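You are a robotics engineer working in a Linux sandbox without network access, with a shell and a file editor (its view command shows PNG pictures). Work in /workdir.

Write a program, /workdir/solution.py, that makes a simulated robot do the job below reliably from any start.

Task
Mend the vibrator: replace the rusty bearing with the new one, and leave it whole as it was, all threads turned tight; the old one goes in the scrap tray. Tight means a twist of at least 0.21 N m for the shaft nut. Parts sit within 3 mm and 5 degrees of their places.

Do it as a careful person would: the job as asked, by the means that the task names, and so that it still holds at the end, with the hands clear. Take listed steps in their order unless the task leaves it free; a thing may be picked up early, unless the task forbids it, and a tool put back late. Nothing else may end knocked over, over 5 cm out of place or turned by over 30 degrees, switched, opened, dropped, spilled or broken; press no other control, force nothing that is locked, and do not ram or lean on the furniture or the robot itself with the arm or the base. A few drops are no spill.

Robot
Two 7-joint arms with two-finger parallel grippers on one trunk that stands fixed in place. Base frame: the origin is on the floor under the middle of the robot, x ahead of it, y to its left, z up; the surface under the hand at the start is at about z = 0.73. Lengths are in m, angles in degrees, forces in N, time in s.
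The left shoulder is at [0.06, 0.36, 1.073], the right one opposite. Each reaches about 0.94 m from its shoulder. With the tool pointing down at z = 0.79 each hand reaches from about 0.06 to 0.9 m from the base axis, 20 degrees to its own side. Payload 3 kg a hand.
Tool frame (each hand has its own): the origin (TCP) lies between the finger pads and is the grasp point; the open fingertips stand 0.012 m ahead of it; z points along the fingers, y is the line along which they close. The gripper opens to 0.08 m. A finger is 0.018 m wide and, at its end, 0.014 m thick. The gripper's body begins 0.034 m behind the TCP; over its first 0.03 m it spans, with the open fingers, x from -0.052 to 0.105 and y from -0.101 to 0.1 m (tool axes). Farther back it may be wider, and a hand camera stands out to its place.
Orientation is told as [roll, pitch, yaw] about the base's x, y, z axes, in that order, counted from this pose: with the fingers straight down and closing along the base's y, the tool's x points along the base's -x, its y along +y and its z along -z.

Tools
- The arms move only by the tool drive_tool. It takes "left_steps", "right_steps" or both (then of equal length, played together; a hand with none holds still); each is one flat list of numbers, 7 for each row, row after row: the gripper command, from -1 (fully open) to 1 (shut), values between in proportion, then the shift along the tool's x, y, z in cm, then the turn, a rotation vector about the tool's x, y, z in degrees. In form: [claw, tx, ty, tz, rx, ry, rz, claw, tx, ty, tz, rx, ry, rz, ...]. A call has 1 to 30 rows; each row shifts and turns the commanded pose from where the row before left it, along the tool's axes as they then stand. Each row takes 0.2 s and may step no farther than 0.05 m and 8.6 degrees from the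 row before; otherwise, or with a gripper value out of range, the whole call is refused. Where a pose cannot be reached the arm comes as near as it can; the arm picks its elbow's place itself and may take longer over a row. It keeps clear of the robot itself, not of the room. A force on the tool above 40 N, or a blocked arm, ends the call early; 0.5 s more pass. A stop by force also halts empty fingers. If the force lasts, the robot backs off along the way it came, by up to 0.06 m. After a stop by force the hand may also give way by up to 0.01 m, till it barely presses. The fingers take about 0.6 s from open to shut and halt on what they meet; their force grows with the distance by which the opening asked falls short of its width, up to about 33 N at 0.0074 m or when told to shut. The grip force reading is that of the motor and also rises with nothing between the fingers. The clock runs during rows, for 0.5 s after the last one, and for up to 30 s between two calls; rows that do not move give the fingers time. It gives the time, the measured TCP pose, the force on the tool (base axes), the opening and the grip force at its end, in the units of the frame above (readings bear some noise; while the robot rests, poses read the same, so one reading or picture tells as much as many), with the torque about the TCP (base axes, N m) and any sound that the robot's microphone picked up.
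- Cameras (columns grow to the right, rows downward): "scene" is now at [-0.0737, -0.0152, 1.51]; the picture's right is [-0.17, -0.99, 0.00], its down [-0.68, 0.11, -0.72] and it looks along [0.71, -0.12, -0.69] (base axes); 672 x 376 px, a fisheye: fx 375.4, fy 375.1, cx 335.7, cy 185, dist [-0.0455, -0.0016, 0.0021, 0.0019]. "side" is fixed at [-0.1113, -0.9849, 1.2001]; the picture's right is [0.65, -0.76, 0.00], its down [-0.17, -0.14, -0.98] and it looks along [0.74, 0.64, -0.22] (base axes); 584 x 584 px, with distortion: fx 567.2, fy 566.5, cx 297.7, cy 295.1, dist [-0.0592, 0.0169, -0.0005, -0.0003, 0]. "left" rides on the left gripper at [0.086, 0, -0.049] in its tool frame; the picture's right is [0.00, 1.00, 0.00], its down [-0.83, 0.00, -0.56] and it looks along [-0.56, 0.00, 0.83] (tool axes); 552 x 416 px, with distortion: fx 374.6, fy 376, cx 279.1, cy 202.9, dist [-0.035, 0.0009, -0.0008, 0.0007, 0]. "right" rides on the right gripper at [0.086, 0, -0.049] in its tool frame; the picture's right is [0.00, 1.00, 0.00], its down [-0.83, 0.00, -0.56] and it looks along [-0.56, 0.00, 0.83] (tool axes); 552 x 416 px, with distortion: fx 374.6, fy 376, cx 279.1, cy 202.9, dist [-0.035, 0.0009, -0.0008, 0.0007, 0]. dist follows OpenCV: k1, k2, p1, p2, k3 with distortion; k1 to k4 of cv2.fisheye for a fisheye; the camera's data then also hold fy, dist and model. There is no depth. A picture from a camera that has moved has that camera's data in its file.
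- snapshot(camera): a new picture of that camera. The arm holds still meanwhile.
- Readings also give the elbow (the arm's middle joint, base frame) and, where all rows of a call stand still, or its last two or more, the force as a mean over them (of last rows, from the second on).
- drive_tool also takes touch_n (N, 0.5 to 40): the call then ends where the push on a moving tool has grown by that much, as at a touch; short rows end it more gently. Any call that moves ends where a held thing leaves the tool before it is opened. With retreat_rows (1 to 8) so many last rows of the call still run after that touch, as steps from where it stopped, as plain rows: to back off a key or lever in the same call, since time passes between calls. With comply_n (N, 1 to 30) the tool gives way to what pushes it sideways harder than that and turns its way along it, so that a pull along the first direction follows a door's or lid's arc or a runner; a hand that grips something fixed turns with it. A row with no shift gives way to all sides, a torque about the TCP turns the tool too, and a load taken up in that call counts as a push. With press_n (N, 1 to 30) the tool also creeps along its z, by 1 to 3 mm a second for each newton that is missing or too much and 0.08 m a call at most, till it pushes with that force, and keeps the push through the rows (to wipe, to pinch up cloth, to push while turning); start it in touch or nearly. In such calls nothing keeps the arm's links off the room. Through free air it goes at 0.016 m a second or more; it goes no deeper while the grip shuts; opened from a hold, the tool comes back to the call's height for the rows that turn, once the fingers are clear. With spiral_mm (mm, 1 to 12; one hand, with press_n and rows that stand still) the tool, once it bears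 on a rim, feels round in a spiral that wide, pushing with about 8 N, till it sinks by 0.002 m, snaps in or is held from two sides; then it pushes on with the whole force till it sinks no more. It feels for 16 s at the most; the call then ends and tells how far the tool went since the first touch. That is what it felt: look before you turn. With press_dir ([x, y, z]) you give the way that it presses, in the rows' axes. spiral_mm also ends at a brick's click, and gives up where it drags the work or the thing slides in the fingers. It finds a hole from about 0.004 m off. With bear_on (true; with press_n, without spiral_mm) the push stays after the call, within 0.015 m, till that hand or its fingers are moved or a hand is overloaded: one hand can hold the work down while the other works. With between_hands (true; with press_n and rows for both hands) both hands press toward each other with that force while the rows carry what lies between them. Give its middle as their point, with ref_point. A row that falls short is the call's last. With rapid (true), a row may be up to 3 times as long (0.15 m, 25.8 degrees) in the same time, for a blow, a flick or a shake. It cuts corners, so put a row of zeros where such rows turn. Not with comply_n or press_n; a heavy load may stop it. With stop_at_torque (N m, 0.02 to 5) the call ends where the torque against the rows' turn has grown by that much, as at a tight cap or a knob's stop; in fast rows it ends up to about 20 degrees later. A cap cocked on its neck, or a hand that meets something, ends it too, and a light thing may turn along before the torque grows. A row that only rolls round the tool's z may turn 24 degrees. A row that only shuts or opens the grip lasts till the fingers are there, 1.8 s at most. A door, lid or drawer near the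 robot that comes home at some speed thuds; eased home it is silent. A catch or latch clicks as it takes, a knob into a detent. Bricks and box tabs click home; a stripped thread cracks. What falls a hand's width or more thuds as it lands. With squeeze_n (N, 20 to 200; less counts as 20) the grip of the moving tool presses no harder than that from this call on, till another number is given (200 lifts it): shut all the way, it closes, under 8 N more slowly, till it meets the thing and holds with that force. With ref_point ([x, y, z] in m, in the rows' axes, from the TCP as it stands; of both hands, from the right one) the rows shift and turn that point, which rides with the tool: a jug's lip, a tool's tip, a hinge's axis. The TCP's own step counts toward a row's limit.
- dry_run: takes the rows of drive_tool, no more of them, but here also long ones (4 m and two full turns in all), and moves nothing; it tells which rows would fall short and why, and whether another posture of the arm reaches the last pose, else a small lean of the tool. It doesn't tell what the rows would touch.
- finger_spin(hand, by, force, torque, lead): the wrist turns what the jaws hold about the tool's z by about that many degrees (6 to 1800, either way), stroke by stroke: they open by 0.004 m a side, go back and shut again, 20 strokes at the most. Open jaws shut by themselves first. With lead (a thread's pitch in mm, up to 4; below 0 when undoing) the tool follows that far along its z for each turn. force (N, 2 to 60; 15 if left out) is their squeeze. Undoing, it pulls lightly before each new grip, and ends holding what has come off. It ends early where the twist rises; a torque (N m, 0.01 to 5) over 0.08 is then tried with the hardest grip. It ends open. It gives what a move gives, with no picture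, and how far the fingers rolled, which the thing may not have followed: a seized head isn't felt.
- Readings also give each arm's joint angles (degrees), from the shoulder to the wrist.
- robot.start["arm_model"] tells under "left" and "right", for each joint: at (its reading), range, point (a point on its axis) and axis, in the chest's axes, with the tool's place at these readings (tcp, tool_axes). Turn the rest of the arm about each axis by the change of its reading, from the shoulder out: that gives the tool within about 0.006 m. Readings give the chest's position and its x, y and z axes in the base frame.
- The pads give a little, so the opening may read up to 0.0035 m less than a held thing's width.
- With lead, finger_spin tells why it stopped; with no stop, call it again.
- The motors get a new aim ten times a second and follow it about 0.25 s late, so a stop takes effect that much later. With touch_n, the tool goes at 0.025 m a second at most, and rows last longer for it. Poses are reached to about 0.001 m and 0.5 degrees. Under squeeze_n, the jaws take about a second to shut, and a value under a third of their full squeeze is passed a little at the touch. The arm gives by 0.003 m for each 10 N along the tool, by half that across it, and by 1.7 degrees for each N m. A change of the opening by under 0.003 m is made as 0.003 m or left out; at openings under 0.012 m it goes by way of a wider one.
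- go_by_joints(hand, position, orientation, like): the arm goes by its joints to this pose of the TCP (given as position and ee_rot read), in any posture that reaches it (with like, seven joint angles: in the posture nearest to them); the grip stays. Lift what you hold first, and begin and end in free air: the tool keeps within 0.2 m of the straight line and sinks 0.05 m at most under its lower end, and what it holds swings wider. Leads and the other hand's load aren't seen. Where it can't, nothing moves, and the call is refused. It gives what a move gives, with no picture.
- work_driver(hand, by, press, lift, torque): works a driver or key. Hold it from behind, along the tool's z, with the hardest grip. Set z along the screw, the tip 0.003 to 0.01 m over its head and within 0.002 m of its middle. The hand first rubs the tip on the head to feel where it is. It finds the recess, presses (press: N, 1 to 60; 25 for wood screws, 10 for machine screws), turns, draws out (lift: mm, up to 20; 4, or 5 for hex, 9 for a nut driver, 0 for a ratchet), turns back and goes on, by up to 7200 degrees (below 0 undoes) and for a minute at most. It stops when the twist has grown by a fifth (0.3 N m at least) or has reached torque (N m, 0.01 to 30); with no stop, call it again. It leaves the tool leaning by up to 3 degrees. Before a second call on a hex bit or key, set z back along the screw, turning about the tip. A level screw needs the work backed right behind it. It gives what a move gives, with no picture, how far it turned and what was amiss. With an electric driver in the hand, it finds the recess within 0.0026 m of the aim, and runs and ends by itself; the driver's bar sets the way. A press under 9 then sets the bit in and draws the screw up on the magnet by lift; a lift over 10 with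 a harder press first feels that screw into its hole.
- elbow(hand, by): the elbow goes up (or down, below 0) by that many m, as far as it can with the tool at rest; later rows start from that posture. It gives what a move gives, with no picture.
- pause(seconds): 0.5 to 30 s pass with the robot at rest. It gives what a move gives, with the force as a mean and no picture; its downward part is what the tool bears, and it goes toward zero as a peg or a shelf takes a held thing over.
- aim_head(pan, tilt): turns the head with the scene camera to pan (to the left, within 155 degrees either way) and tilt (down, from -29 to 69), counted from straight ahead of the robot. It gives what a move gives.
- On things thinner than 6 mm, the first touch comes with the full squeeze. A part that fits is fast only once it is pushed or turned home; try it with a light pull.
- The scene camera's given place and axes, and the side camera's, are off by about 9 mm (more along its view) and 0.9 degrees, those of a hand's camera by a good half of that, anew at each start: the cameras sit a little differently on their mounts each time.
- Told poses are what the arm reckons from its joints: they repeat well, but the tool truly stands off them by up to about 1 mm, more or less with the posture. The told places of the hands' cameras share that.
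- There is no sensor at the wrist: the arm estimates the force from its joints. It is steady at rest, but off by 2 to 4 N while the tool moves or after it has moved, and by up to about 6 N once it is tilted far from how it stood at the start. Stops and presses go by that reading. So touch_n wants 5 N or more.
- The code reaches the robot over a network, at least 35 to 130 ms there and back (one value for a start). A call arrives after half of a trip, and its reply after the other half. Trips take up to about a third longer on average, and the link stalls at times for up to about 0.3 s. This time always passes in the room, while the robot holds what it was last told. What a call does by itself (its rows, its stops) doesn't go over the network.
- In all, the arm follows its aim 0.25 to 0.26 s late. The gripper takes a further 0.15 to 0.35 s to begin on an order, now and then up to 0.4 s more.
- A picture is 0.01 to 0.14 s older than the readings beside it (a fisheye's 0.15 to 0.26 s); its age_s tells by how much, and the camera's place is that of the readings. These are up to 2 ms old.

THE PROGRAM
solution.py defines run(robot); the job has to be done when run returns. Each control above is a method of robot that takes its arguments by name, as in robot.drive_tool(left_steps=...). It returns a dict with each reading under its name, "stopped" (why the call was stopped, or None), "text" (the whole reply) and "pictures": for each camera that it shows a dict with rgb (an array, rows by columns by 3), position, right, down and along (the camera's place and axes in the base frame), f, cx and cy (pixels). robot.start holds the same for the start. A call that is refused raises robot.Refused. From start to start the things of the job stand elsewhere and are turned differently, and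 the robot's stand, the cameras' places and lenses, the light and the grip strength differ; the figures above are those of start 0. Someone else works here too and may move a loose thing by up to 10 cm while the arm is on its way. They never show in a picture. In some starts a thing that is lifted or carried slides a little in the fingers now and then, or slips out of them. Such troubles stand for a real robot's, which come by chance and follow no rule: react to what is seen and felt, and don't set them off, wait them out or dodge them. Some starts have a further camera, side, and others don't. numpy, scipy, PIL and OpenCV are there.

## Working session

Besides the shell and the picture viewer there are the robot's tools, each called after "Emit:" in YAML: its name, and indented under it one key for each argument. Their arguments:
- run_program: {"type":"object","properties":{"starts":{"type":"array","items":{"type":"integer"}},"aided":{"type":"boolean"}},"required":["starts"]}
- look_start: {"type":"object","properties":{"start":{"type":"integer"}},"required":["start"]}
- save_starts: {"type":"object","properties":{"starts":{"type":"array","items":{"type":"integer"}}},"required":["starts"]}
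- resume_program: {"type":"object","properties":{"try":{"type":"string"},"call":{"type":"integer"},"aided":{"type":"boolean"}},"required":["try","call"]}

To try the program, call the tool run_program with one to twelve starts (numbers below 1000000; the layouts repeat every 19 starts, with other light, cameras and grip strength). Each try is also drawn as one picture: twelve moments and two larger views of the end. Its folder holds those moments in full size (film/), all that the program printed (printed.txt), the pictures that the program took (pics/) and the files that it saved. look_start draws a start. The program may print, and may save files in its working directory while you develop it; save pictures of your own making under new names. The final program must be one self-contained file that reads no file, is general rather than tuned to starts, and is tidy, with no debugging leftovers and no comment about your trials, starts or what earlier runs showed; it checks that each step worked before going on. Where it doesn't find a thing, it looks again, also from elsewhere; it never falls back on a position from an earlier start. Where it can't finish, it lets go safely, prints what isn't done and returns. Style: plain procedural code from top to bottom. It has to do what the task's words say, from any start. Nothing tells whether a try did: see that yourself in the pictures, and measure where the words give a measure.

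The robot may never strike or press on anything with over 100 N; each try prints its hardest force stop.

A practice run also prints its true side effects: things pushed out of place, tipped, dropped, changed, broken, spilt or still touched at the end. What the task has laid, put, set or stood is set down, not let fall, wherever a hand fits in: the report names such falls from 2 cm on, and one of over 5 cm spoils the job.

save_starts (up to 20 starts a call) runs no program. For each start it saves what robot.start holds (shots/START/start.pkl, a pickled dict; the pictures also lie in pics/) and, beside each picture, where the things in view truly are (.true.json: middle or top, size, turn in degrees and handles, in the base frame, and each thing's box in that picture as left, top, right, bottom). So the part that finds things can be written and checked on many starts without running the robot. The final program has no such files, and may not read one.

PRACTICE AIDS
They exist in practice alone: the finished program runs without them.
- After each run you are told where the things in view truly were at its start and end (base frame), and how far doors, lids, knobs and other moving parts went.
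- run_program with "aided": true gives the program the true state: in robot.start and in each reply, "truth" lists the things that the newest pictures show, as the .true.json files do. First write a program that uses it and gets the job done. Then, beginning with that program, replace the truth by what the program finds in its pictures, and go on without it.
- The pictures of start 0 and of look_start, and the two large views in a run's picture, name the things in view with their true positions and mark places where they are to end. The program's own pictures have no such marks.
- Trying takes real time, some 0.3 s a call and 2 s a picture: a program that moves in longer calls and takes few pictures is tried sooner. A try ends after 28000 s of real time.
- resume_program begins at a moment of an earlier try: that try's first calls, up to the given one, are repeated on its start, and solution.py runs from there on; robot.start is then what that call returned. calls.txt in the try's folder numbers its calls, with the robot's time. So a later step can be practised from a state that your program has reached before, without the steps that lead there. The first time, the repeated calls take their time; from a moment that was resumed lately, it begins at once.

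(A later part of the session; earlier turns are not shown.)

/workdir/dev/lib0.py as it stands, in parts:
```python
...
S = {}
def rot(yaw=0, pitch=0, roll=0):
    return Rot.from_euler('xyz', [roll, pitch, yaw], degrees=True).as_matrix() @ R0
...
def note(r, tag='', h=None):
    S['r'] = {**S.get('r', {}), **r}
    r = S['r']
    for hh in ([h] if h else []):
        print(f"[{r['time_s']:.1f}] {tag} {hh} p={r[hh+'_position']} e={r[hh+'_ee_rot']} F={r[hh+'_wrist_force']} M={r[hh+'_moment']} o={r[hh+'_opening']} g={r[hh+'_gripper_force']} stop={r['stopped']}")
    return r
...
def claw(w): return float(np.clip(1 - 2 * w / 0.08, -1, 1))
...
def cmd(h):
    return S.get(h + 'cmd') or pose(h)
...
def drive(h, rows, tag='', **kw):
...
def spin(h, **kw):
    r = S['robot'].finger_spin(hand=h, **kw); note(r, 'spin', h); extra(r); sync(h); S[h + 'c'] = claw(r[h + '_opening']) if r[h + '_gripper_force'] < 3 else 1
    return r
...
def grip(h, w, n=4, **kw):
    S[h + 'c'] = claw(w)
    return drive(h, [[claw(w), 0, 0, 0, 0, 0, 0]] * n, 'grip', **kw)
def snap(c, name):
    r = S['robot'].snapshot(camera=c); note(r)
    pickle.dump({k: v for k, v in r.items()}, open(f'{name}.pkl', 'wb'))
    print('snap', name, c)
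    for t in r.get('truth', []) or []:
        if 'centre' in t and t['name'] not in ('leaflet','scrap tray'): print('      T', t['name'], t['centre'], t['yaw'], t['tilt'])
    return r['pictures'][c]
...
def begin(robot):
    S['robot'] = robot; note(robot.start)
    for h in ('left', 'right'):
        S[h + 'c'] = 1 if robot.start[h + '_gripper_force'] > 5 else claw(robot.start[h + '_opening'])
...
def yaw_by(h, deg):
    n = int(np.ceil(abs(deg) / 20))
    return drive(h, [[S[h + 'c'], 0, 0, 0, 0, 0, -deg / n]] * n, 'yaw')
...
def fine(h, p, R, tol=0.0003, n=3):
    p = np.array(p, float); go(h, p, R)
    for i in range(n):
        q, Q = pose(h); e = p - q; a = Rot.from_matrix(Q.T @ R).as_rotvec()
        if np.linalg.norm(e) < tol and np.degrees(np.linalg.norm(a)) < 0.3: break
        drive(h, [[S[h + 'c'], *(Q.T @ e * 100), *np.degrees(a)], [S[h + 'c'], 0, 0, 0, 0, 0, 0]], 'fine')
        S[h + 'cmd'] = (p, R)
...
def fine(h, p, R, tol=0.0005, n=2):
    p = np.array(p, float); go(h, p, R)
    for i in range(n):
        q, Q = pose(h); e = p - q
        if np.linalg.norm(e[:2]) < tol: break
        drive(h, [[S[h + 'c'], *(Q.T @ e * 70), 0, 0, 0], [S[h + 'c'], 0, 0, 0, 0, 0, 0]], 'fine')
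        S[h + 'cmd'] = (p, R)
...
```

Emit:
resume_program:
  try: "007_start0"
  call: 280
  aided: true

```text
start 0: the program ran to its end; ended at 669 s after 65 calls; force stops 1, the hardest at 40 N; side effects: none; picture: runs/008_start0/film.png
truly, at the start (base frame, m): new bearing middle [0.436, -0.072, 0.74], turned -19.0 degrees; weight cover middle [0.73, -0.15, 0.867], turned -90.0 degrees; scrap tray top [0.778, 0.143, 0.734], turned -102.0 degrees
truly, at the end (base frame, m): new bearing middle [0.73, -0.151, 0.827], turned 89.0 degrees; spacer collar middle [0.73, -0.15, 0.843], turned -102.0 degrees; half-moon weight middle [0.719, -0.149, 0.855], turned -95.0 degrees; half-moon weight middle [0.719, -0.149, 0.867], turned -95.0 degrees; shaft nut middle [0.73, -0.15, 0.882], turned 105.0 degrees; weight cover middle [0.5, -0.449, 0.786], turned -90.0 degrees; rusty bearing middle [0.601, -0.021, 0.74], turned -90.0 degrees; scrap tray top [0.778, 0.143, 0.734], turned -102.0 degrees; scrap tray middle [0.778, 0.143, 0.745], turned -102.0 degrees; leaflet middle [0.928, -0.526, 0.863], turned -94.0 degrees
55] e=[0.0, 0.0, 142.0] F=[0.1, -0.5, 0.2] M=[-0.13, -0.09, 0.08] o=0.0274 g=33.2 stop=None
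snap t12 right
      T new bearing [0.73, -0.151, 0.827] 89.0 0
      T spacer collar [0.729, -0.15, 0.843] -99.0 0
      T half-moon weight [0.718, -0.15, 0.855] -90.0 0
      T half-moon weight [0.718, -0.15, 0.867] -90.0 0
      T shaft nut [0.73, -0.15, 0.882] 119.0 0
      T weight cover [0.5, -0.449, 0.786] -90.0 0
      T rusty bearing [0.601, -0.021, 0.74] -90.0 0
[660.7] tight right p=[0.7306, -0.1504, 0.8855] e=[0.0, 0.0, 139.7] F=[2.6, 0.6, 0.4] M=[-0.03, 0.01, 0.01] o=0.0274 g=32.9 stop=None
[661.9] tight right p=[0.7305, -0.1504, 0.8855] e=[0.0, 0.0, 137.7] F=[-0.8, -1.3, 1.1] M=[0.16, -0.12, 0.0] o=0.0274 g=33.4 stop=None
[663.0] tight right p=[0.7305, -0.1504, 0.8855] e=[-0.1, 0.0, 135.8] F=[0.3, 0.2, -0.9] M=[0.02, -0.12, 0.1] o=0.0274 g=32.9 stop=None
[664.2] tight right p=[0.7305, -0.1504, 0.8855] e=[0.0, 0.1, 133.8] F=[-0.2, -0.5, -0.7] M=[0.03, -0.1, 0.14] o=0.0274 g=33.2 stop=None
snap t16 right
      T new bearing [0.73, -0.151, 0.827] 89.0 0
      T spacer collar [0.73, -0.15, 0.843] -100.0 0
      T half-moon weight [0.718, -0.149, 0.855] -93.0 0
      T half-moon weight [0.718, -0.149, 0.867] -93.0 0
      T shaft nut [0.73, -0.15, 0.882] 110.0 0
      T weight cover [0.5, -0.449, 0.786] -90.0 0
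      T rusty bearing [0.601, -0.021, 0.74] -90.0 0
[665.5] tight right p=[0.7305, -0.1504, 0.8856] e=[0.0, 0.1, 131.8] F=[0.4, -1.2, -0.8] M=[0.11, -0.04, 0.21] o=0.0274 g=32.9 stop=None
[666.7] tight right p=[0.7305, -0.1504, 0.8856] e=[0.0, 0.0, 130.1] F=[0.0, -0.6, 0.2] M=[0.06, -0.06, 0.29] o=0.0274 g=33.0 stop=None
[667.9] tight right p=[0.7305, -0.1504, 0.8856] e=[0.1, 0.0, 128.4] F=[-3.2, -1.5, 3.0] M=[-0.08, -0.01, 0.23] o=0.0274 g=33.1 stop=None
[669.0] grip right p=[0.7302, -0.1506, 0.8857] e=[0.1, 0.0, 128.2] F=[-0.8, 0.6, 0.2] M=[-0.01, -0.27, -0.03] o=0.032 g=0.0 stop=stopped in row 1 (right hand): the force on the tool passed its limit at 40 N (the readings are from after the stop); the commanded pose is now the measured one
    > stops so far: 1, the hardest at 40 N
snap u right
      T new bearing [0.73, -0.151, 0.827] 89.0 0
      T spacer collar [0.73, -0.15, 0.843] -102.0 0
      T half-moon weight [0.719, -0.149, 0.855] -95.0 0
      T half-moon weight [0.719, -0.149, 0.867] -95.0 0
      T shaft nut [0.73, -0.15, 0.882] 105.0 0
      T weight cover [0.5, -0.449, 0.786] -90.0 0
      T rusty bearing [0.601, -0.021, 0.74] -90.0 0
```

```bash
cd /workdir; cat runs/008_start0/printed.txt | cut -c1-180 | grep -v 'T new\|T weight cover\|T half\|T rusty\|T spacer\|snap\|yaw'
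```

```text
[582.8] go right p=[0.7299, -0.15, 0.8918] e=[0.2, 0.1, 179.9] F=[-0.2, -2.0, 0.2] M=[0.31, -0.32, 0.03] o=0.0405 g=0.1 stop=None
[583.9] grip right p=[0.7299, -0.1498, 0.8917] e=[0.2, 0.1, 179.9] F=[-0.2, -1.7, 0.3] M=[0.34, -0.33, 0.04] o=0.0292 g=32.6 stop=None
[587.7] turn0 right p=[0.7299, -0.1498, 0.891] e=[0.0, -0.2, -60.1] F=[0.0, -2.0, -0.1] M=[0.2, 0.03, 0.1] o=0.0292 g=33.0 stop=None
[588.7] still right p=[0.7299, -0.1498, 0.891] e=[0.0, -0.2, -60.3] F=[0.0, -1.9, -0.1] M=[0.21, 0.01, 0.1] o=0.0292 g=33.9 stop=None
      T shaft nut [0.73, -0.15, 0.885] 34.0 0
[590.0] grip right p=[0.73, -0.1497, 0.8899] e=[0.0, -0.2, -60.3] F=[0.5, -1.9, -1.9] M=[0.24, 0.02, 0.08] o=0.0403 g=0.0 stop=None
[594.2] grip right p=[0.7305, -0.15, 0.8899] e=[0.5, 0.4, -180.0] F=[1.3, 0.9, -0.2] M=[-0.02, -0.18, 0.01] o=0.0288 g=33.0 stop=None
[598.0] turn1 right p=[0.7296, -0.1493, 0.8893] e=[0.0, -0.1, -60.5] F=[-2.5, 1.0, 0.8] M=[0.0, -0.05, -0.04] o=0.0288 g=32.8 stop=None
[599.0] still right p=[0.7296, -0.1493, 0.8893] e=[0.0, -0.1, -60.5] F=[-2.9, 1.2, 1.2] M=[-0.02, -0.03, -0.06] o=0.0288 g=33.1 stop=None
      T shaft nut [0.73, -0.15, 0.885] 152.0 0
[600.9] grip right p=[0.7296, -0.1493, 0.8893] e=[0.0, -0.1, -60.7] F=[0.6, -0.1, -0.4] M=[-0.01, -0.03, -0.1] o=0.0398 g=0.0 stop=None
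[605.1] grip right p=[0.7304, -0.1496, 0.8885] e=[0.5, 0.0, 179.6] F=[-0.2, 0.6, -1.4] M=[-0.06, -0.02, 0.14] o=0.0281 g=33.0 stop=None
[608.9] turn2 right p=[0.7297, -0.1493, 0.8876] e=[0.0, 0.0, -60.5] F=[-3.4, -1.5, 2.7] M=[0.18, -0.21, 0.01] o=0.0274 g=32.7 stop=None
[609.9] still right p=[0.7297, -0.1493, 0.8876] e=[0.0, 0.0, -60.5] F=[-3.3, -1.1, 2.4] M=[0.15, -0.2, 0.0] o=0.0274 g=33.0 stop=None
      T shaft nut [0.73, -0.15, 0.884] -82.0 0
[611.4] grip right p=[0.7297, -0.1494, 0.8876] e=[0.0, 0.0, -60.6] F=[0.5, -1.0, 0.0] M=[0.15, -0.19, 0.04] o=0.0405 g=0.0 stop=None
[615.6] grip right p=[0.7302, -0.1495, 0.8866] e=[0.4, 0.2, -180.0] F=[-0.4, 0.2, -0.3] M=[0.19, -0.18, -0.08] o=0.0292 g=33.3 stop=None
[621.0] turn3 right p=[0.7297, -0.1497, 0.8858] e=[0.2, -0.2, -60.2] F=[-0.5, -1.8, 3.1] M=[0.45, 0.03, -0.06] o=0.0292 g=33.0 stop=None
[622.0] still right p=[0.7297, -0.1497, 0.8858] e=[0.2, -0.2, -60.2] F=[-0.1, -1.5, 2.9] M=[0.41, 0.05, -0.08] o=0.0292 g=32.5 stop=None
      T shaft nut [0.73, -0.15, 0.883] 38.0 0
[623.1] grip right p=[0.7298, -0.1495, 0.8854] e=[0.1, -0.2, -60.2] F=[0.9, -0.5, 2.5] M=[0.17, 0.09, -0.06] o=0.0403 g=0.1 stop=None
[627.3] grip right p=[0.7305, -0.1498, 0.8856] e=[0.2, 0.1, 179.9] F=[-0.8, 1.1, -0.8] M=[-0.01, -0.4, 0.07] o=0.0299 g=32.9 stop=None
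[631.1] turn4 right p=[0.7301, -0.1497, 0.8857] e=[0.0, 0.0, -60.3] F=[-2.2, 0.3, 5.8] M=[-0.07, -0.06, -0.03] o=0.0288 g=33.1 stop=None
[632.1] still right p=[0.7301, -0.1497, 0.8857] e=[0.0, 0.0, -60.3] F=[-0.6, 0.8, 4.2] M=[-0.07, -0.17, -0.05] o=0.0288 g=32.8 stop=None
      T shaft nut [0.73, -0.15, 0.882] 154.0 0
[633.8] grip right p=[0.7301, -0.1498, 0.8857] e=[0.0, 0.0, -60.6] F=[0.3, 0.1, 0.6] M=[-0.08, -0.12, -0.06] o=0.0398 g=0.0 stop=None
[638.0] grip right p=[0.7309, -0.1499, 0.8855] e=[0.0, 0.4, -179.9] F=[0.8, -0.9, 3.2] M=[0.26, -0.25, 0.04] o=0.0276 g=33.3 stop=None
[639.2] turn5 right p=[0.7306, -0.1502, 0.8855] e=[0.0, 0.0, 153.2] F=[0.6, -1.4, -0.9] M=[0.14, -0.01, 0.06] o=0.0274 g=33.5 stop=stopped in row 4 (right hand): the torque grew by
[640.2] still right p=[0.7306, -0.1502, 0.8855] e=[0.0, 0.0, 152.9] F=[0.7, -1.2, -2.0] M=[0.17, 0.04, 0.08] o=0.0274 g=33.3 stop=None
      T shaft nut [0.73, -0.15, 0.882] 130.0 0
[641.9] grip right p=[0.7306, -0.1502, 0.8856] e=[0.0, 0.0, 152.4] F=[1.0, -2.0, -1.3] M=[0.19, -0.02, 0.06] o=0.0405 g=0.1 stop=None
[643.5] grip right p=[0.7307, -0.1502, 0.8856] e=[0.0, 0.0, 152.5] F=[-0.5, -3.2, -0.3] M=[0.19, -0.04, 0.03] o=0.0274 g=32.8 stop=None
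[644.7] tight right p=[0.7307, -0.1502, 0.8856] e=[0.0, 0.0, 152.5] F=[-0.2, -2.7, -0.8] M=[0.24, -0.1, 0.04] o=0.0274 g=33.3 stop=None
      T shaft nut [0.73, -0.15, 0.882] 129.0 0
[646.0] tight right p=[0.7307, -0.1502, 0.8856] e=[0.0, 0.0, 151.7] F=[-0.3, -2.6, -1.6] M=[0.28, -0.15, 0.07] o=0.0274 g=33.0 stop=None
[647.2] tight right p=[0.7307, -0.1502, 0.8856] e=[0.0, 0.0, 151.2] F=[-0.8, -2.8, -0.7] M=[0.26, -0.14, 0.09] o=0.0274 g=32.8 stop=None
[648.4] tight right p=[0.7307, -0.1503, 0.8856] e=[0.0, 0.0, 150.7] F=[-0.6, -2.3, -0.7] M=[0.22, -0.14, 0.11] o=0.0274 g=32.8 stop=None
[649.6] tight right p=[0.7306, -0.1503, 0.8856] e=[0.0, 0.0, 150.2] F=[1.5, -1.0, -1.3] M=[0.12, 0.0, 0.11] o=0.0274 g=32.7 stop=None
      T shaft nut [0.73, -0.15, 0.882] 127.0 0
[650.9] tight right p=[0.7306, -0.1503, 0.8855] e=[0.0, 0.0, 149.8] F=[0.1, -1.8, -1.0] M=[0.15, -0.04, 0.14] o=0.0274 g=33.2 stop=None
[652.1] tight right p=[0.7306, -0.1503, 0.8855] e=[0.0, 0.0, 149.3] F=[-0.1, -1.4, -0.9] M=[0.15, -0.09, 0.14] o=0.0274 g=33.2 stop=None
[653.3] tight right p=[0.7306, -0.1503, 0.8855] e=[0.0, 0.0, 148.8] F=[0.2, -0.9, -0.5] M=[0.05, -0.09, 0.11] o=0.0274 g=33.4 stop=None
[654.5] tight right p=[0.7306, -0.1503, 0.8855] e=[0.0, 0.0, 148.3] F=[0.6, 0.1, -0.7] M=[0.1, -0.21, 0.14] o=0.0274 g=33.0 stop=None
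      T shaft nut [0.73, -0.15, 0.882] 125.0 0
[655.8] tight right p=[0.7306, -0.1503, 0.8855] e=[0.0, 0.0, 147.8] F=[1.9, 0.6, -0.5] M=[0.1, -0.13, 0.13] o=0.0274 g=33.0 stop=None
[657.0] tight right p=[0.7306, -0.1503, 0.8855] e=[0.0, 0.0, 145.9] F=[1.4, 0.3, 0.0] M=[-0.04, 0.0, 0.09] o=0.0274 g=33.1 stop=None
[658.2] tight right p=[0.7306, -0.1503, 0.8855] e=[0.0, 0.0, 143.6] F=[0.3, -1.3, 0.7] M=[-0.07, -0.02, 0.08] o=0.0274 g=32.9 stop=None
[659.4] tight right p=[0.7306, -0.1504, 0.8855] e=[0.0, 0.0, 142.0] F=[0.1, -0.5, 0.2] M=[-0.13, -0.09, 0.08] o=0.0274 g=33.2 stop=None
      T shaft nut [0.73, -0.15, 0.882] 119.0 0
[660.7] tight right p=[0.7306, -0.1504, 0.8855] e=[0.0, 0.0, 139.7] F=[2.6, 0.6, 0.4] M=[-0.03, 0.01, 0.01] o=0.0274 g=32.9 stop=None
[661.9] tight right p=[0.7305, -0.1504, 0.8855] e=[0.0, 0.0, 137.7] F=[-0.8, -1.3, 1.1] M=[0.16, -0.12, 0.0] o=0.0274 g=33.4 stop=None
[663.0] tight right p=[0.7305, -0.1504, 0.8855] e=[-0.1, 0.0, 135.8] F=[0.3, 0.2, -0.9] M=[0.02, -0.12, 0.1] o=0.0274 g=32.9 stop=None
[664.2] tight right p=[0.7305, -0.1504, 0.8855] e=[0.0, 0.1, 133.8] F=[-0.2, -0.5, -0.7] M=[0.03, -0.1, 0.14] o=0.0274 g=33.2 stop=None
      T shaft nut [0.73, -0.15, 0.882] 110.0 0
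[665.5] tight right p=[0.7305, -0.1504, 0.8856] e=[0.0, 0.1, 131.8] F=[0.4, -1.2, -0.8] M=[0.11, -0.04, 0.21] o=0.0274 g=32.9 stop=None
[666.7] tight right p=[0.7305, -0.1504, 0.8856] e=[0.0, 0.0, 130.1] F=[0.0, -0.6, 0.2] M=[0.06, -0.06, 0.29] o=0.0274 g=33.0 stop=None
[667.9] tight right p=[0.7305, -0.1504, 0.8856] e=[0.1, 0.0, 128.4] F=[-3.2, -1.5, 3.0] M=[-0.08, -0.01, 0.23] o=0.0274 g=33.1 stop=None
[669.0] grip right p=[0.7302, -0.1506, 0.8857] e=[0.1, 0.0, 128.2] F=[-0.8, 0.6, 0.2] M=[-0.01, -0.27, -0.03] o=0.032 g=0.0 stop=stopped in row 1 (right hand): the force on the too
    > stops so far: 1, the hardest at 40 N
      T shaft nut [0.73, -0.15, 0.882] 105.0 0
```

```bash
cd /workdir/dev; cat > e6.py <<'E'
def run(robot):
    begin(robot)
    c = np.array([0.73, -0.15]); h = 'right'
    S[h + 'c'] = claw(0.04); yaw_by(h, 108)
    fine(h, [*c, 0.8935], rot(180))
    for k in range(8):
        r = spin(h, by=360, lead=1.25, force=20, torque=0.35)
        snap(h, f's{k}')
        if r['stopped']: break
    grip(h, 0.04, 3)
    p, R = cmd(h)
    grip(h, 0, 3)
    for k in range(12):
        drive(h, [[1, 0, 0, 0, 0, 0, 0.4 if k < 6 else 1.5]] + [[1, 0, 0, 0, 0, 0, 0]] * 2, 'tight')
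        if k % 3 == 0: snap(h, f't{k}')
    grip(h, 0.04)
    snap(h, 'u')
E
cat lib0.py e6.py > ../solution.py
```

```text
(no output)
```

Emit:
resume_program:
  try: "007_start0"
  call: 280
  aided: true

```text
start 0: the program ran to its end; ended at 751 s after 32 calls; force stops 0; side effects: none; picture: runs/009_start0/film.png
truly, at the start (base frame, m): new bearing middle [0.436, -0.072, 0.74], turned -19.0 degrees; weight cover middle [0.73, -0.15, 0.867], turned -90.0 degrees; scrap tray top [0.778, 0.143, 0.734], turned -102.0 degrees
truly, at the end (base frame, m): new bearing middle [0.73, -0.151, 0.827], turned 89.0 degrees; half-moon weight middle [0.719, -0.15, 0.855], turned -92.0 degrees; half-moon weight middle [0.718, -0.149, 0.867], turned -92.0 degrees; shaft nut middle [0.73, -0.15, 0.881], turned 153.0 degrees; weight cover middle [0.5, -0.449, 0.786], turned -90.0 degrees; rusty bearing middle [0.601, -0.021, 0.74], turned -90.0 degrees; scrap tray top [0.778, 0.143, 0.734], turned -102.0 degrees; scrap tray middle [0.778, 0.143, 0.745], turned -102.0 degrees; leaflet middle [0.928, -0.526, 0.863], turned -94.0 degrees
stop=None
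snap t3 right
      T new bearing [0.73, -0.151, 0.827] 89.0 0
      T half-moon weight [0.719, -0.15, 0.855] -90.0 0
      T half-moon weight [0.718, -0.149, 0.867] -90.0 0
      T shaft nut [0.73, -0.15, 0.881] 162.0 0
      T weight cover [0.5, -0.449, 0.786] -90.0 0
      T rusty bearing [0.601, -0.021, 0.74] -90.0 0
[740.4] tight right p=[0.7297, -0.1496, 0.89] e=[-0.4, 0.6, 49.3] F=[-1.4, -1.3, 0.1] M=[0.09, -0.27, 0.2] o=0.0274 g=32.8 stop=None
[741.6] tight right p=[0.7297, -0.1496, 0.89] e=[-0.4, 0.6, 48.7] F=[-0.5, -0.9, -0.6] M=[0.11, -0.18, 0.29] o=0.0274 g=33.4 stop=None
[742.8] tight right p=[0.7297, -0.1496, 0.89] e=[-0.3, 0.6, 47.4] F=[-0.3, -0.8, -1.3] M=[0.08, -0.18, 0.32] o=0.0274 g=32.6 stop=None
snap t6 right
      T new bearing [0.73, -0.151, 0.827] 89.0 0
      T half-moon weight [0.719, -0.15, 0.855] -91.0 0
      T half-moon weight [0.718, -0.149, 0.867] -91.0 0
      T shaft nut [0.73, -0.15, 0.881] 160.0 0
      T weight cover [0.5, -0.449, 0.786] -90.0 0
      T rusty bearing [0.601, -0.021, 0.74] -90.0 0
[744.1] tight right p=[0.7297, -0.1496, 0.89] e=[-0.4, 0.5, 45.8] F=[0.2, -0.3, -0.9] M=[-0.16, 0.07, 0.23] o=0.0274 g=33.1 stop=None
[745.3] tight right p=[0.7297, -0.1496, 0.89] e=[-0.4, 0.6, 44.2] F=[0.8, -0.9, -0.7] M=[0.06, 0.01, 0.19] o=0.0274 g=33.2 stop=None
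[746.5] tight right p=[0.7297, -0.1496, 0.89] e=[-0.4, 0.4, 42.9] F=[1.5, -0.4, -0.2] M=[0.15, 0.28, 0.4] o=0.0274 g=33.0 stop=None
snap t9 right
      T new bearing [0.73, -0.151, 0.827] 89.0 0
      T half-moon weight [0.719, -0.15, 0.855] -92.0 0
      T half-moon weight [0.718, -0.149, 0.867] -92.0 0
      T shaft nut [0.73, -0.15, 0.881] 156.0 0
      T weight cover [0.5, -0.449, 0.786] -90.0 0
      T rusty bearing [0.601, -0.021, 0.74] -90.0 0
[747.8] tight right p=[0.7297, -0.1496, 0.89] e=[-0.4, 0.5, 41.3] F=[0.5, -0.5, -0.4] M=[0.0, 0.17, 0.47] o=0.0274 g=33.1 stop=None
[749.0] tight right p=[0.7297, -0.1496, 0.89] e=[-0.4, 0.3, 40.1] F=[1.0, -0.7, -1.3] M=[0.19, 0.08, 0.37] o=0.0274 g=32.7 stop=None
[750.8] grip right p=[0.7297, -0.1496, 0.89] e=[-0.4, 0.3, 39.5] F=[1.0, -0.6, -1.2] M=[0.08, 0.16, -0.08] o=0.0403 g=0.0 stop=None
snap u right
      T new bearing [0.73, -0.151, 0.827] 89.0 0
      T half-moon weight [0.719, -0.15, 0.855] -92.0 0
      T half-moon weight [0.718, -0.149, 0.867] -92.0 0
      T shaft nut [0.73, -0.15, 0.881] 153.0 0
      T weight cover [0.5, -0.449, 0.786] -90.0 0
      T rusty bearing [0.601, -0.021, 0.74] -90.0 0
```

```bash
cd /workdir; cat runs/009_start0/printed.txt | cut -c1-280 | grep -v 'T new\|T weight cover\|T rusty\|snap\|yaw'
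```

```text
[582.8] go right p=[0.7302, -0.1501, 0.8936] e=[0.2, 0.1, 179.9] F=[-0.5, -2.6, -0.1] M=[0.33, -0.38, 0.0] o=0.0405 g=0.2 stop=None
[603.8] spin right p=[0.7296, -0.1495, 0.8926] e=[-0.4, 0.0, -0.1] F=[0.3, 0.4, -1.5] M=[-0.06, 0.05, 0.08] o=0.0455 g=0.1 stop=None
    > fingers rolled: 360.0
    > strokes: 3
      T half-moon weight [0.719, -0.15, 0.855] -90.0 0
      T half-moon weight [0.718, -0.15, 0.867] -90.0 0
      T shaft nut [0.73, -0.15, 0.885] -86.0 0
[634.4] spin right p=[0.7297, -0.1497, 0.8917] e=[-0.5, -0.2, -0.3] F=[0.0, -1.1, -2.0] M=[0.14, -0.01, 0.03] o=0.0455 g=0.0 stop=None
    > fingers rolled: 360.0
    > strokes: 4
      T half-moon weight [0.719, -0.15, 0.855] -90.0 0
      T half-moon weight [0.718, -0.15, 0.867] -90.0 0
      T shaft nut [0.73, -0.15, 0.884] -85.0 0
[665.4] spin right p=[0.7297, -0.1497, 0.891] e=[-0.8, -0.7, -0.6] F=[1.0, -0.7, -0.3] M=[0.01, -0.03, 0.01] o=0.0453 g=0.0 stop=None
    > fingers rolled: 360.0
    > strokes: 4
      T half-moon weight [0.719, -0.15, 0.855] -90.0 0
      T half-moon weight [0.718, -0.15, 0.867] -90.0 0
      T shaft nut [0.73, -0.15, 0.882] -84.0 0
[696.0] spin right p=[0.7305, -0.1495, 0.8902] e=[-1.1, -0.7, -0.9] F=[0.2, -0.2, -0.7] M=[-0.02, -0.13, 0.0] o=0.0451 g=0.0 stop=None
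    > fingers rolled: 360.0
    > strokes: 4
      T half-moon weight [0.719, -0.15, 0.855] -90.0 0
      T half-moon weight [0.718, -0.15, 0.867] -90.0 0
      T shaft nut [0.73, -0.15, 0.881] -81.0 0
[731.0] spin right p=[0.7297, -0.1496, 0.8901] e=[-0.5, 0.3, 50.7] F=[-0.5, -0.8, -0.7] M=[0.12, -0.17, -0.02] o=0.0453 g=0.0 stop=the twist at the wrist rose to the torque asked for
    > fingers rolled: 104.0
    > strokes: 5
    > stopped: the twist at the wrist rose to the torque asked for
      T half-moon weight [0.719, -0.15, 0.855] -90.0 0
      T half-moon weight [0.718, -0.15, 0.867] -90.0 0
      T shaft nut [0.73, -0.15, 0.881] 162.0 0
[732.5] grip right p=[0.7297, -0.1496, 0.89] e=[-0.5, 0.3, 50.7] F=[-0.5, -0.8, -0.7] M=[0.12, -0.18, -0.03] o=0.0403 g=0.1 stop=None
[734.1] grip right p=[0.7297, -0.1496, 0.89] e=[-0.5, 0.4, 50.7] F=[-1.4, -1.1, 0.9] M=[0.17, 0.06, 0.14] o=0.0274 g=33.1 stop=None
[735.3] tight right p=[0.7297, -0.1496, 0.89] e=[-0.4, 0.4, 50.4] F=[-0.2, -0.3, -0.7] M=[0.04, -0.46, 0.05] o=0.0274 g=33.3 stop=None
      T half-moon weight [0.719, -0.15, 0.855] -90.0 0
      T half-moon weight [0.718, -0.15, 0.867] -90.0 0
      T shaft nut [0.73, -0.15, 0.881] 162.0 0
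[736.6] tight right p=[0.7297, -0.1496, 0.89] e=[-0.4, 0.5, 50.3] F=[-1.5, -1.0, 0.6] M=[0.18, -0.09, 0.23] o=0.0274 g=33.1 stop=None
[737.8] tight right p=[0.7297, -0.1496, 0.89] e=[-0.3, 0.5, 50.0] F=[1.4, -0.3, -0.6] M=[0.02, -0.08, -0.03] o=0.0274 g=33.5 stop=None
[739.2] tight right p=[0.7297, -0.1496, 0.89] e=[-0.4, 0.5, 49.6] F=[-0.2, -0.8, -0.7] M=[0.21, -0.13, 0.3] o=0.0274 g=33.0 stop=None
      T half-moon weight [0.719, -0.15, 0.855] -90.0 0
      T half-moon weight [0.718, -0.149, 0.867] -90.0 0
      T shaft nut [0.73, -0.15, 0.881] 162.0 0
[740.4] tight right p=[0.7297, -0.1496, 0.89] e=[-0.4, 0.6, 49.3] F=[-1.4, -1.3, 0.1] M=[0.09, -0.27, 0.2] o=0.0274 g=32.8 stop=None
[741.6] tight right p=[0.7297, -0.1496, 0.89] e=[-0.4, 0.6, 48.7] F=[-0.5, -0.9, -0.6] M=[0.11, -0.18, 0.29] o=0.0274 g=33.4 stop=None
[742.8] tight right p=[0.7297, -0.1496, 0.89] e=[-0.3, 0.6, 47.4] F=[-0.3, -0.8, -1.3] M=[0.08, -0.18, 0.32] o=0.0274 g=32.6 stop=None
      T half-moon weight [0.719, -0.15, 0.855] -91.0 0
      T half-moon weight [0.718, -0.149, 0.867] -91.0 0
      T shaft nut [0.73, -0.15, 0.881] 160.0 0
[744.1] tight right p=[0.7297, -0.1496, 0.89] e=[-0.4, 0.5, 45.8] F=[0.2, -0.3, -0.9] M=[-0.16, 0.07, 0.23] o=0.0274 g=33.1 stop=None
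[745.3] tight right p=[0.7297, -0.1496, 0.89] e=[-0.4, 0.6, 44.2] F=[0.8, -0.9, -0.7] M=[0.06, 0.01, 0.19] o=0.0274 g=33.2 stop=None
[746.5] tight right p=[0.7297, -0.1496, 0.89] e=[-0.4, 0.4, 42.9] F=[1.5, -0.4, -0.2] M=[0.15, 0.28, 0.4] o=0.0274 g=33.0 stop=None
      T half-moon weight [0.719, -0.15, 0.855] -92.0 0
      T half-moon weight [0.718, -0.149, 0.867] -92.0 0
      T shaft nut [0.73, -0.15, 0.881] 156.0 0
[747.8] tight right p=[0.7297, -0.1496, 0.89] e=[-0.4, 0.5, 41.3] F=[0.5, -0.5, -0.4] M=[0.0, 0.17, 0.47] o=0.0274 g=33.1 stop=None
[749.0] tight right p=[0.7297, -0.1496, 0.89] e=[-0.4, 0.3, 40.1] F=[1.0, -0.7, -1.3] M=[0.19, 0.08, 0.37] o=0.0274 g=32.7 stop=None
[750.8] grip right p=[0.7297, -0.1496, 0.89] e=[-0.4, 0.3, 39.5] F=[1.0, -0.6, -1.2] M=[0.08, 0.16, -0.08] o=0.0403 g=0.0 stop=None
      T half-moon weight [0.719, -0.15, 0.855] -92.0 0
      T half-moon weight [0.718, -0.149, 0.867] -92.0 0
      T shaft nut [0.73, -0.15, 0.881] 153.0 0
```

```bash
cd /workdir/dev; grep -n finger_spin ../runs/009_start0/calls.txt; cat > e7.py <<'E'
def brief(tag):
    r = S['robot'].snapshot(camera='right'); note(r)
    print('      TT', tag, [(t['name'][:5], t['centre'][2], t['yaw']) for t in r['truth'] if t['name'] in ('shaft nut', 'half-moon weight')])
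def run(robot):
    begin(robot)
    c = np.array([0.73, -0.15]); h = 'right'
    S[h + 'c'] = claw(0.045); yaw_by(h, 144)
    fine(h, [*c, 0.8895], rot(144))
    grip(h, 0, 3)
    drive(h, [[1, 0, 0, 0, 0, 0, 8]] * 10 + [[1, 0, 0, 0, 0, 0, 0]] * 2, 'pre'); brief('pre')
    for k in range(36):
        drive(h, [[1, 0, 0, 0, 0, 0, 3 if k < 28 else 6]] + [[1, 0, 0, 0, 0, 0, 0]] * 2, 'tight')
        if k % 3 == 2: brief(k)
    grip(h, 0.04); brief('end')
E
cat lib0.py e7.py > ../solution.py
```

```text
34:34 103.2 s finger_spin
36:36 165.4 s finger_spin
38:38 226.0 s finger_spin
283:283 603.8 s finger_spin
285:285 634.4 s finger_spin
287:287 665.4 s finger_spin
289:289 696.0 s finger_spin
291:291 731.0 s finger_spin
```

Emit:
resume_program:
  try: "009_start0"
  call: 290
  aided: true

```text
start 0: the program ran to its end; ended at 752 s after 57 calls; force stops 0; side effects: none; picture: runs/010_start0/film.png
truly, at the start (base frame, m): new bearing middle [0.436, -0.072, 0.74], turned -19.0 degrees; weight cover middle [0.73, -0.15, 0.867], turned -90.0 degrees; scrap tray top [0.778, 0.143, 0.734], turned -102.0 degrees
truly, at the end (base frame, m): new bearing middle [0.73, -0.151, 0.827], turned 89.0 degrees; half-moon weight middle [0.719, -0.15, 0.855], turned -93.0 degrees; half-moon weight middle [0.718, -0.149, 0.867], turned -92.0 degrees; shaft nut middle [0.73, -0.15, 0.881], turned 142.0 degrees; weight cover middle [0.5, -0.449, 0.786], turned -90.0 degrees; rusty bearing middle [0.601, -0.021, 0.74], turned -90.0 degrees; scrap tray top [0.778, 0.143, 0.734], turned -102.0 degrees; scrap tray middle [0.778, 0.143, 0.745], turned -102.0 degrees; leaflet middle [0.928, -0.526, 0.863], turned -94.0 degrees
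.0, 0.1, -4.2] F=[2.1, -0.2, 0.5] M=[-0.05, 0.08, 0.46] o=0.0274 g=32.9 stop=None
[735.7] tight right p=[0.73, -0.1498, 0.8895] e=[0.0, 0.2, -7.1] F=[0.1, -0.9, 0.5] M=[0.08, 0.03, 0.44] o=0.0274 g=32.7 stop=None
      TT 23 [('half-', 0.855, -93.0), ('half-', 0.867, -92.0), ('shaft', 0.881, 151.0)]
[737.0] tight right p=[0.73, -0.1498, 0.8895] e=[0.0, 0.2, -10.2] F=[0.7, 1.0, 0.0] M=[0.28, -0.16, 0.67] o=0.0274 g=33.5 stop=None
[738.2] tight right p=[0.73, -0.1498, 0.8895] e=[0.0, 0.2, -13.1] F=[0.5, 0.4, 0.0] M=[0.36, -0.23, 0.66] o=0.0274 g=33.1 stop=None
[739.4] tight right p=[0.7299, -0.1498, 0.8895] e=[0.0, 0.2, -16.0] F=[1.8, 0.0, 0.1] M=[0.21, -0.08, 0.69] o=0.0274 g=33.1 stop=None
      TT 26 [('half-', 0.855, -93.0), ('half-', 0.867, -93.0), ('shaft', 0.881, 144.0)]
[740.7] tight right p=[0.7299, -0.1498, 0.8895] e=[0.0, 0.2, -18.8] F=[2.0, -0.7, 0.2] M=[0.09, 0.02, 0.7] o=0.0278 g=32.3 stop=None
[741.9] tight right p=[0.73, -0.1498, 0.8895] e=[0.0, 0.3, -25.1] F=[0.5, 0.1, 0.3] M=[-0.08, 0.14, 0.41] o=0.0288 g=32.7 stop=None
[743.1] tight right p=[0.7299, -0.1497, 0.8895] e=[-0.3, 0.2, -31.2] F=[-0.7, -0.2, 0.8] M=[-0.04, 0.05, 0.25] o=0.0292 g=33.3 stop=None
      TT 29 [('half-', 0.855, -93.0), ('half-', 0.867, -93.0), ('shaft', 0.881, 143.0)]
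[744.4] tight right p=[0.73, -0.1498, 0.8895] e=[-0.1, -0.3, -37.6] F=[-0.7, -1.6, 0.1] M=[0.19, -0.23, 0.11] o=0.0292 g=33.3 stop=None
[745.6] tight right p=[0.7298, -0.1497, 0.8895] e=[-0.1, -0.2, -43.7] F=[-0.1, -0.1, -0.6] M=[0.19, -0.23, 0.17] o=0.0292 g=32.8 stop=None
[746.8] tight right p=[0.7301, -0.1499, 0.8896] e=[-0.1, -0.2, -49.8] F=[0.3, -0.2, -0.8] M=[0.2, -0.22, 0.1] o=0.0285 g=33.1 stop=None
      TT 32 [('half-', 0.855, -92.0), ('half-', 0.867, -92.0), ('shaft', 0.881, 143.0)]
[748.1] tight right p=[0.7298, -0.1496, 0.8896] e=[-0.1, -0.2, -56.2] F=[-1.5, 0.8, -1.0] M=[-0.11, -0.11, -0.21] o=0.0276 g=33.0 stop=None
[749.2] tight right p=[0.7301, -0.15, 0.8894] e=[-0.1, -0.2, -61.0] F=[-0.3, -1.2, 0.0] M=[0.23, -0.41, 0.58] o=0.0274 g=32.9 stop=None
[750.5] tight right p=[0.7299, -0.1495, 0.8894] e=[-0.1, -0.2, -67.3] F=[0.5, 0.4, -0.2] M=[0.04, 0.07, 0.34] o=0.0283 g=33.3 stop=None
      TT 35 [('half-', 0.855, -93.0), ('half-', 0.867, -93.0), ('shaft', 0.881, 142.0)]
[752.1] grip right p=[0.7299, -0.1495, 0.8894] e=[-0.1, -0.2, -67.8] F=[-1.4, 0.2, 0.0] M=[0.1, -0.22, -0.05] o=0.0403 g=0.1 stop=None
      TT end [('half-', 0.855, -93.0), ('half-', 0.867, -92.0), ('shaft', 0.881, 142.0)]
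```

```bash
cd /workdir; d=$(ls -d runs/* | tail -1); echo $d; cat $d/printed.txt | cut -c1-200
```

```text
runs/010_start0
[698.3] yaw right p=[0.7299, -0.15, 0.8906] e=[0.6, 1.4, 143.4] F=[-1.1, -1.0, -1.1] M=[-0.02, -0.18, 0.15] o=0.0451 g=0.1 stop=None
[699.3] go right p=[0.7291, -0.1502, 0.8896] e=[0.2, 0.0, 144.3] F=[-1.4, -0.5, -0.1] M=[-0.01, -0.24, 0.14] o=0.0451 g=0.1 stop=None
[700.3] fine right p=[0.7303, -0.1505, 0.8894] e=[0.2, 0.0, 144.3] F=[-1.2, -1.4, -0.7] M=[0.05, -0.13, 0.12] o=0.0451 g=0.0 stop=None
[701.3] fine right p=[0.7303, -0.1495, 0.8896] e=[0.2, 0.0, 144.3] F=[-0.6, -1.4, -1.4] M=[0.05, -0.11, 0.1] o=0.0451 g=0.0 stop=None
[702.7] grip right p=[0.73, -0.1499, 0.8896] e=[0.3, 0.0, 144.3] F=[-0.8, -1.2, -1.6] M=[-0.04, -0.11, 0.06] o=0.0294 g=33.1 stop=None
[705.7] pre right p=[0.7299, -0.1499, 0.8894] e=[0.1, 0.1, 64.1] F=[-0.3, -0.4, -0.8] M=[-0.11, 0.04, 0.2] o=0.0292 g=33.1 stop=None
      TT pre [('half-', 0.855, -90.0), ('half-', 0.867, -90.0), ('shaft', 0.881, -161.0)]
[707.1] tight right p=[0.7299, -0.1499, 0.8894] e=[0.1, 0.1, 61.3] F=[-0.2, 0.2, -0.7] M=[-0.16, -0.03, 0.24] o=0.0292 g=32.2 stop=None
[708.3] tight right p=[0.7299, -0.1499, 0.8894] e=[0.1, 0.1, 58.4] F=[1.0, 0.2, -0.4] M=[-0.08, -0.09, 0.12] o=0.0292 g=32.7 stop=None
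[709.5] tight right p=[0.7299, -0.1499, 0.8894] e=[0.1, 0.1, 55.2] F=[0.0, -2.2, -0.6] M=[0.08, -0.11, 0.13] o=0.0292 g=32.8 stop=None
      TT 2 [('half-', 0.855, -90.0), ('half-', 0.867, -90.0), ('shaft', 0.881, -170.0)]
[710.8] tight right p=[0.7299, -0.1499, 0.8894] e=[0.1, 0.1, 52.4] F=[-0.1, -1.1, -0.1] M=[0.02, -0.11, 0.14] o=0.0292 g=33.3 stop=None
[712.0] tight right p=[0.7299, -0.1499, 0.8894] e=[0.1, 0.1, 49.3] F=[-1.2, -1.4, -0.8] M=[0.18, -0.06, 0.16] o=0.0292 g=32.9 stop=None
[713.2] tight right p=[0.7299, -0.1499, 0.8894] e=[0.1, 0.1, 46.3] F=[-0.9, -2.9, -1.9] M=[0.28, -0.1, 0.17] o=0.0292 g=32.5 stop=None
      TT 5 [('half-', 0.855, -91.0), ('half-', 0.867, -91.0), ('shaft', 0.881, -178.0)]
[714.5] tight right p=[0.7299, -0.1499, 0.8894] e=[0.1, 0.1, 43.4] F=[0.2, -1.9, -0.9] M=[0.23, -0.02, 0.24] o=0.0292 g=32.9 stop=None
[715.7] tight right p=[0.7299, -0.1499, 0.8894] e=[0.1, 0.2, 40.4] F=[-0.6, -1.0, -0.3] M=[0.2, -0.14, 0.29] o=0.0292 g=32.7 stop=None
[716.9] tight right p=[0.7299, -0.1499, 0.8894] e=[0.1, 0.3, 37.5] F=[0.2, 0.7, -0.7] M=[0.03, -0.08, 0.21] o=0.0292 g=32.6 stop=None
      TT 8 [('half-', 0.855, -91.0), ('half-', 0.867, -91.0), ('shaft', 0.881, 173.0)]
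[718.1] tight right p=[0.7299, -0.1498, 0.8894] e=[0.1, 0.3, 34.4] F=[0.0, 0.6, -0.1] M=[-0.1, -0.1, 0.27] o=0.0292 g=32.8 stop=None
[719.4] tight right p=[0.73, -0.1498, 0.8895] e=[0.0, 0.1, 31.4] F=[0.3, -0.5, -0.4] M=[-0.02, 0.04, 0.22] o=0.0292 g=32.4 stop=None
[720.5] tight right p=[0.73, -0.1498, 0.8895] e=[0.0, 0.1, 28.5] F=[0.9, -0.7, -1.0] M=[0.16, 0.09, 0.26] o=0.0292 g=31.9 stop=None
      TT 11 [('half-', 0.855, -91.0), ('half-', 0.867, -91.0), ('shaft', 0.881, 170.0)]
[721.8] tight right p=[0.73, -0.1498, 0.8895] e=[0.0, 0.2, 25.1] F=[-0.1, 1.1, -0.8] M=[-0.15, -0.14, 0.24] o=0.029 g=31.3 stop=None
[723.0] tight right p=[0.7299, -0.1498, 0.8895] e=[0.0, 0.2, 22.2] F=[-1.1, 1.4, -1.0] M=[-0.22, -0.21, 0.14] o=0.0285 g=30.5 stop=None
[724.2] tight right p=[0.7299, -0.1498, 0.8895] e=[0.1, 0.3, 19.0] F=[-0.6, -0.7, -0.3] M=[0.06, -0.1, 0.16] o=0.0283 g=29.1 stop=None
      TT 14 [('half-', 0.855, -91.0), ('half-', 0.867, -91.0), ('shaft', 0.881, 170.0)]
[725.5] tight right p=[0.73, -0.1498, 0.8895] e=[-0.1, 0.0, 16.1] F=[0.1, -0.2, 0.2] M=[-0.13, -0.08, 0.08] o=0.0276 g=26.7 stop=None
[727.2] tight right p=[0.73, -0.1498, 0.8895] e=[0.0, 0.0, 13.3] F=[0.8, 1.2, -1.3] M=[-0.21, 0.11, 0.31] o=0.0274 g=32.6 stop=None
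[728.4] tight right p=[0.73, -0.1498, 0.8895] e=[0.0, 0.0, 10.3] F=[-0.9, 1.3, -0.6] M=[-0.12, -0.14, 0.41] o=0.0274 g=33.1 stop=None
      TT 17 [('half-', 0.855, -92.0), ('half-', 0.867, -92.0), ('shaft', 0.881, 167.0)]
[729.7] tight right p=[0.73, -0.1498, 0.8895] e=[0.0, 0.1, 7.6] F=[-2.0, -0.8, -1.5] M=[-0.12, -0.44, 0.28] o=0.0274 g=32.5 stop=None
[730.9] tight right p=[0.73, -0.1498, 0.8895] e=[0.0, 0.1, 4.7] F=[-0.6, -0.1, -0.6] M=[-0.13, -0.11, 0.47] o=0.0274 g=32.7 stop=None
[732.1] tight right p=[0.73, -0.1498, 0.8895] e=[0.0, 0.1, 1.8] F=[0.5, 0.2, -1.5] M=[-0.01, -0.07, 0.46] o=0.0274 g=32.6 stop=None
      TT 20 [('half-', 0.855, -92.0), ('half-', 0.867, -92.0), ('shaft', 0.881, 159.0)]
[733.4] tight right p=[0.73, -0.1498, 0.8895] e=[0.0, 0.1, -1.3] F=[-0.2, -0.1, -0.3] M=[-0.09, 0.21, 0.42] o=0.0274 g=33.1 stop=None
[734.5] tight right p=[0.73, -0.1498, 0.8895] e=[0.0, 0.1, -4.2] F=[2.1, -0.2, 0.5] M=[-0.05, 0.08, 0.46] o=0.0274 g=32.9 stop=None
[735.7] tight right p=[0.73, -0.1498, 0.8895] e=[0.0, 0.2, -7.1] F=[0.1, -0.9, 0.5] M=[0.08, 0.03, 0.44] o=0.0274 g=32.7 stop=None
      TT 23 [('half-', 0.855, -93.0), ('half-', 0.867, -92.0), ('shaft', 0.881, 151.0)]
[737.0] tight right p=[0.73, -0.1498, 0.8895] e=[0.0, 0.2, -10.2] F=[0.7, 1.0, 0.0] M=[0.28, -0.16, 0.67] o=0.0274 g=33.5 stop=None
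[738.2] tight right p=[0.73, -0.1498, 0.8895] e=[0.0, 0.2, -13.1] F=[0.5, 0.4, 0.0] M=[0.36, -0.23, 0.66] o=0.0274 g=33.1 stop=None
[739.4] tight right p=[0.7299, -0.1498, 0.8895] e=[0.0, 0.2, -16.0] F=[1.8, 0.0, 0.1] M=[0.21, -0.08, 0.69] o=0.0274 g=33.1 stop=None
      TT 26 [('half-', 0.855, -93.0), ('half-', 0.867, -93.0), ('shaft', 0.881, 144.0)]
[740.7] tight right p=[0.7299, -0.1498, 0.8895] e=[0.0, 0.2, -18.8] F=[2.0, -0.7, 0.2] M=[0.09, 0.02, 0.7] o=0.0278 g=32.3 stop=None
[741.9] tight right p=[0.73, -0.1498, 0.8895] e=[0.0, 0.3, -25.1] F=[0.5, 0.1, 0.3] M=[-0.08, 0.14, 0.41] o=0.0288 g=32.7 stop=None
[743.1] tight right p=[0.7299, -0.1497, 0.8895] e=[-0.3, 0.2, -31.2] F=[-0.7, -0.2, 0.8] M=[-0.04, 0.05, 0.25] o=0.0292 g=33.3 stop=None
      TT 29 [('half-', 0.855, -93.0), ('half-', 0.867, -93.0), ('shaft', 0.881, 143.0)]
[744.4] tight right p=[0.73, -0.1498, 0.8895] e=[-0.1, -0.3, -37.6] F=[-0.7, -1.6, 0.1] M=[0.19, -0.23, 0.11] o=0.0292 g=33.3 stop=None
[745.6] tight right p=[0.7298, -0.1497, 0.8895] e=[-0.1, -0.2, -43.7] F=[-0.1, -0.1, -0.6] M=[0.19, -0.23, 0.17] o=0.0292 g=32.8 stop=None
[746.8] tight right p=[0.7301, -0.1499, 0.8896] e=[-0.1, -0.2, -49.8] F=[0.3, -0.2, -0.8] M=[0.2, -0.22, 0.1] o=0.0285 g=33.1 stop=None
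      TT 32 [('half-', 0.855, -92.0), ('half-', 0.867, -92.0), ('shaft', 0.881, 143.0)]
[748.1] tight right p=[0.7298, -0.1496, 0.8896] e=[-0.1, -0.2, -56.2] F=[-1.5, 0.8, -1.0] M=[-0.11, -0.11, -0.21] o=0.0276 g=33.0 stop=None
[749.2] tight right p=[0.7301, -0.15, 0.8894] e=[-0.1, -0.2, -61.0] F=[-0.3, -1.2, 0.0] M=[0.23, -0.41, 0.58] o=0.0274 g=32.9 stop=None
[750.5] tight right p=[0.7299, -0.1495, 0.8894] e=[-0.1, -0.2, -67.3] F=[0.5, 0.4, -0.2] M=[0.04, 0.07, 0.34] o=0.0283 g=33.3 stop=None
      TT 35 [('half-', 0.855, -93.0), ('half-', 0.867, -93.0), ('shaft', 0.881, 142.0)]
[752.1] grip right p=[0.7299, -0.1495, 0.8894] e=[-0.1, -0.2, -67.8] F=[-1.4, 0.2, 0.0] M=[0.1, -0.22, -0.05] o=0.0403 g=0.1 stop=None
      TT end [('half-', 0.855, -93.0), ('half-', 0.867, -92.0), ('shaft', 0.881, 142.0)]
```

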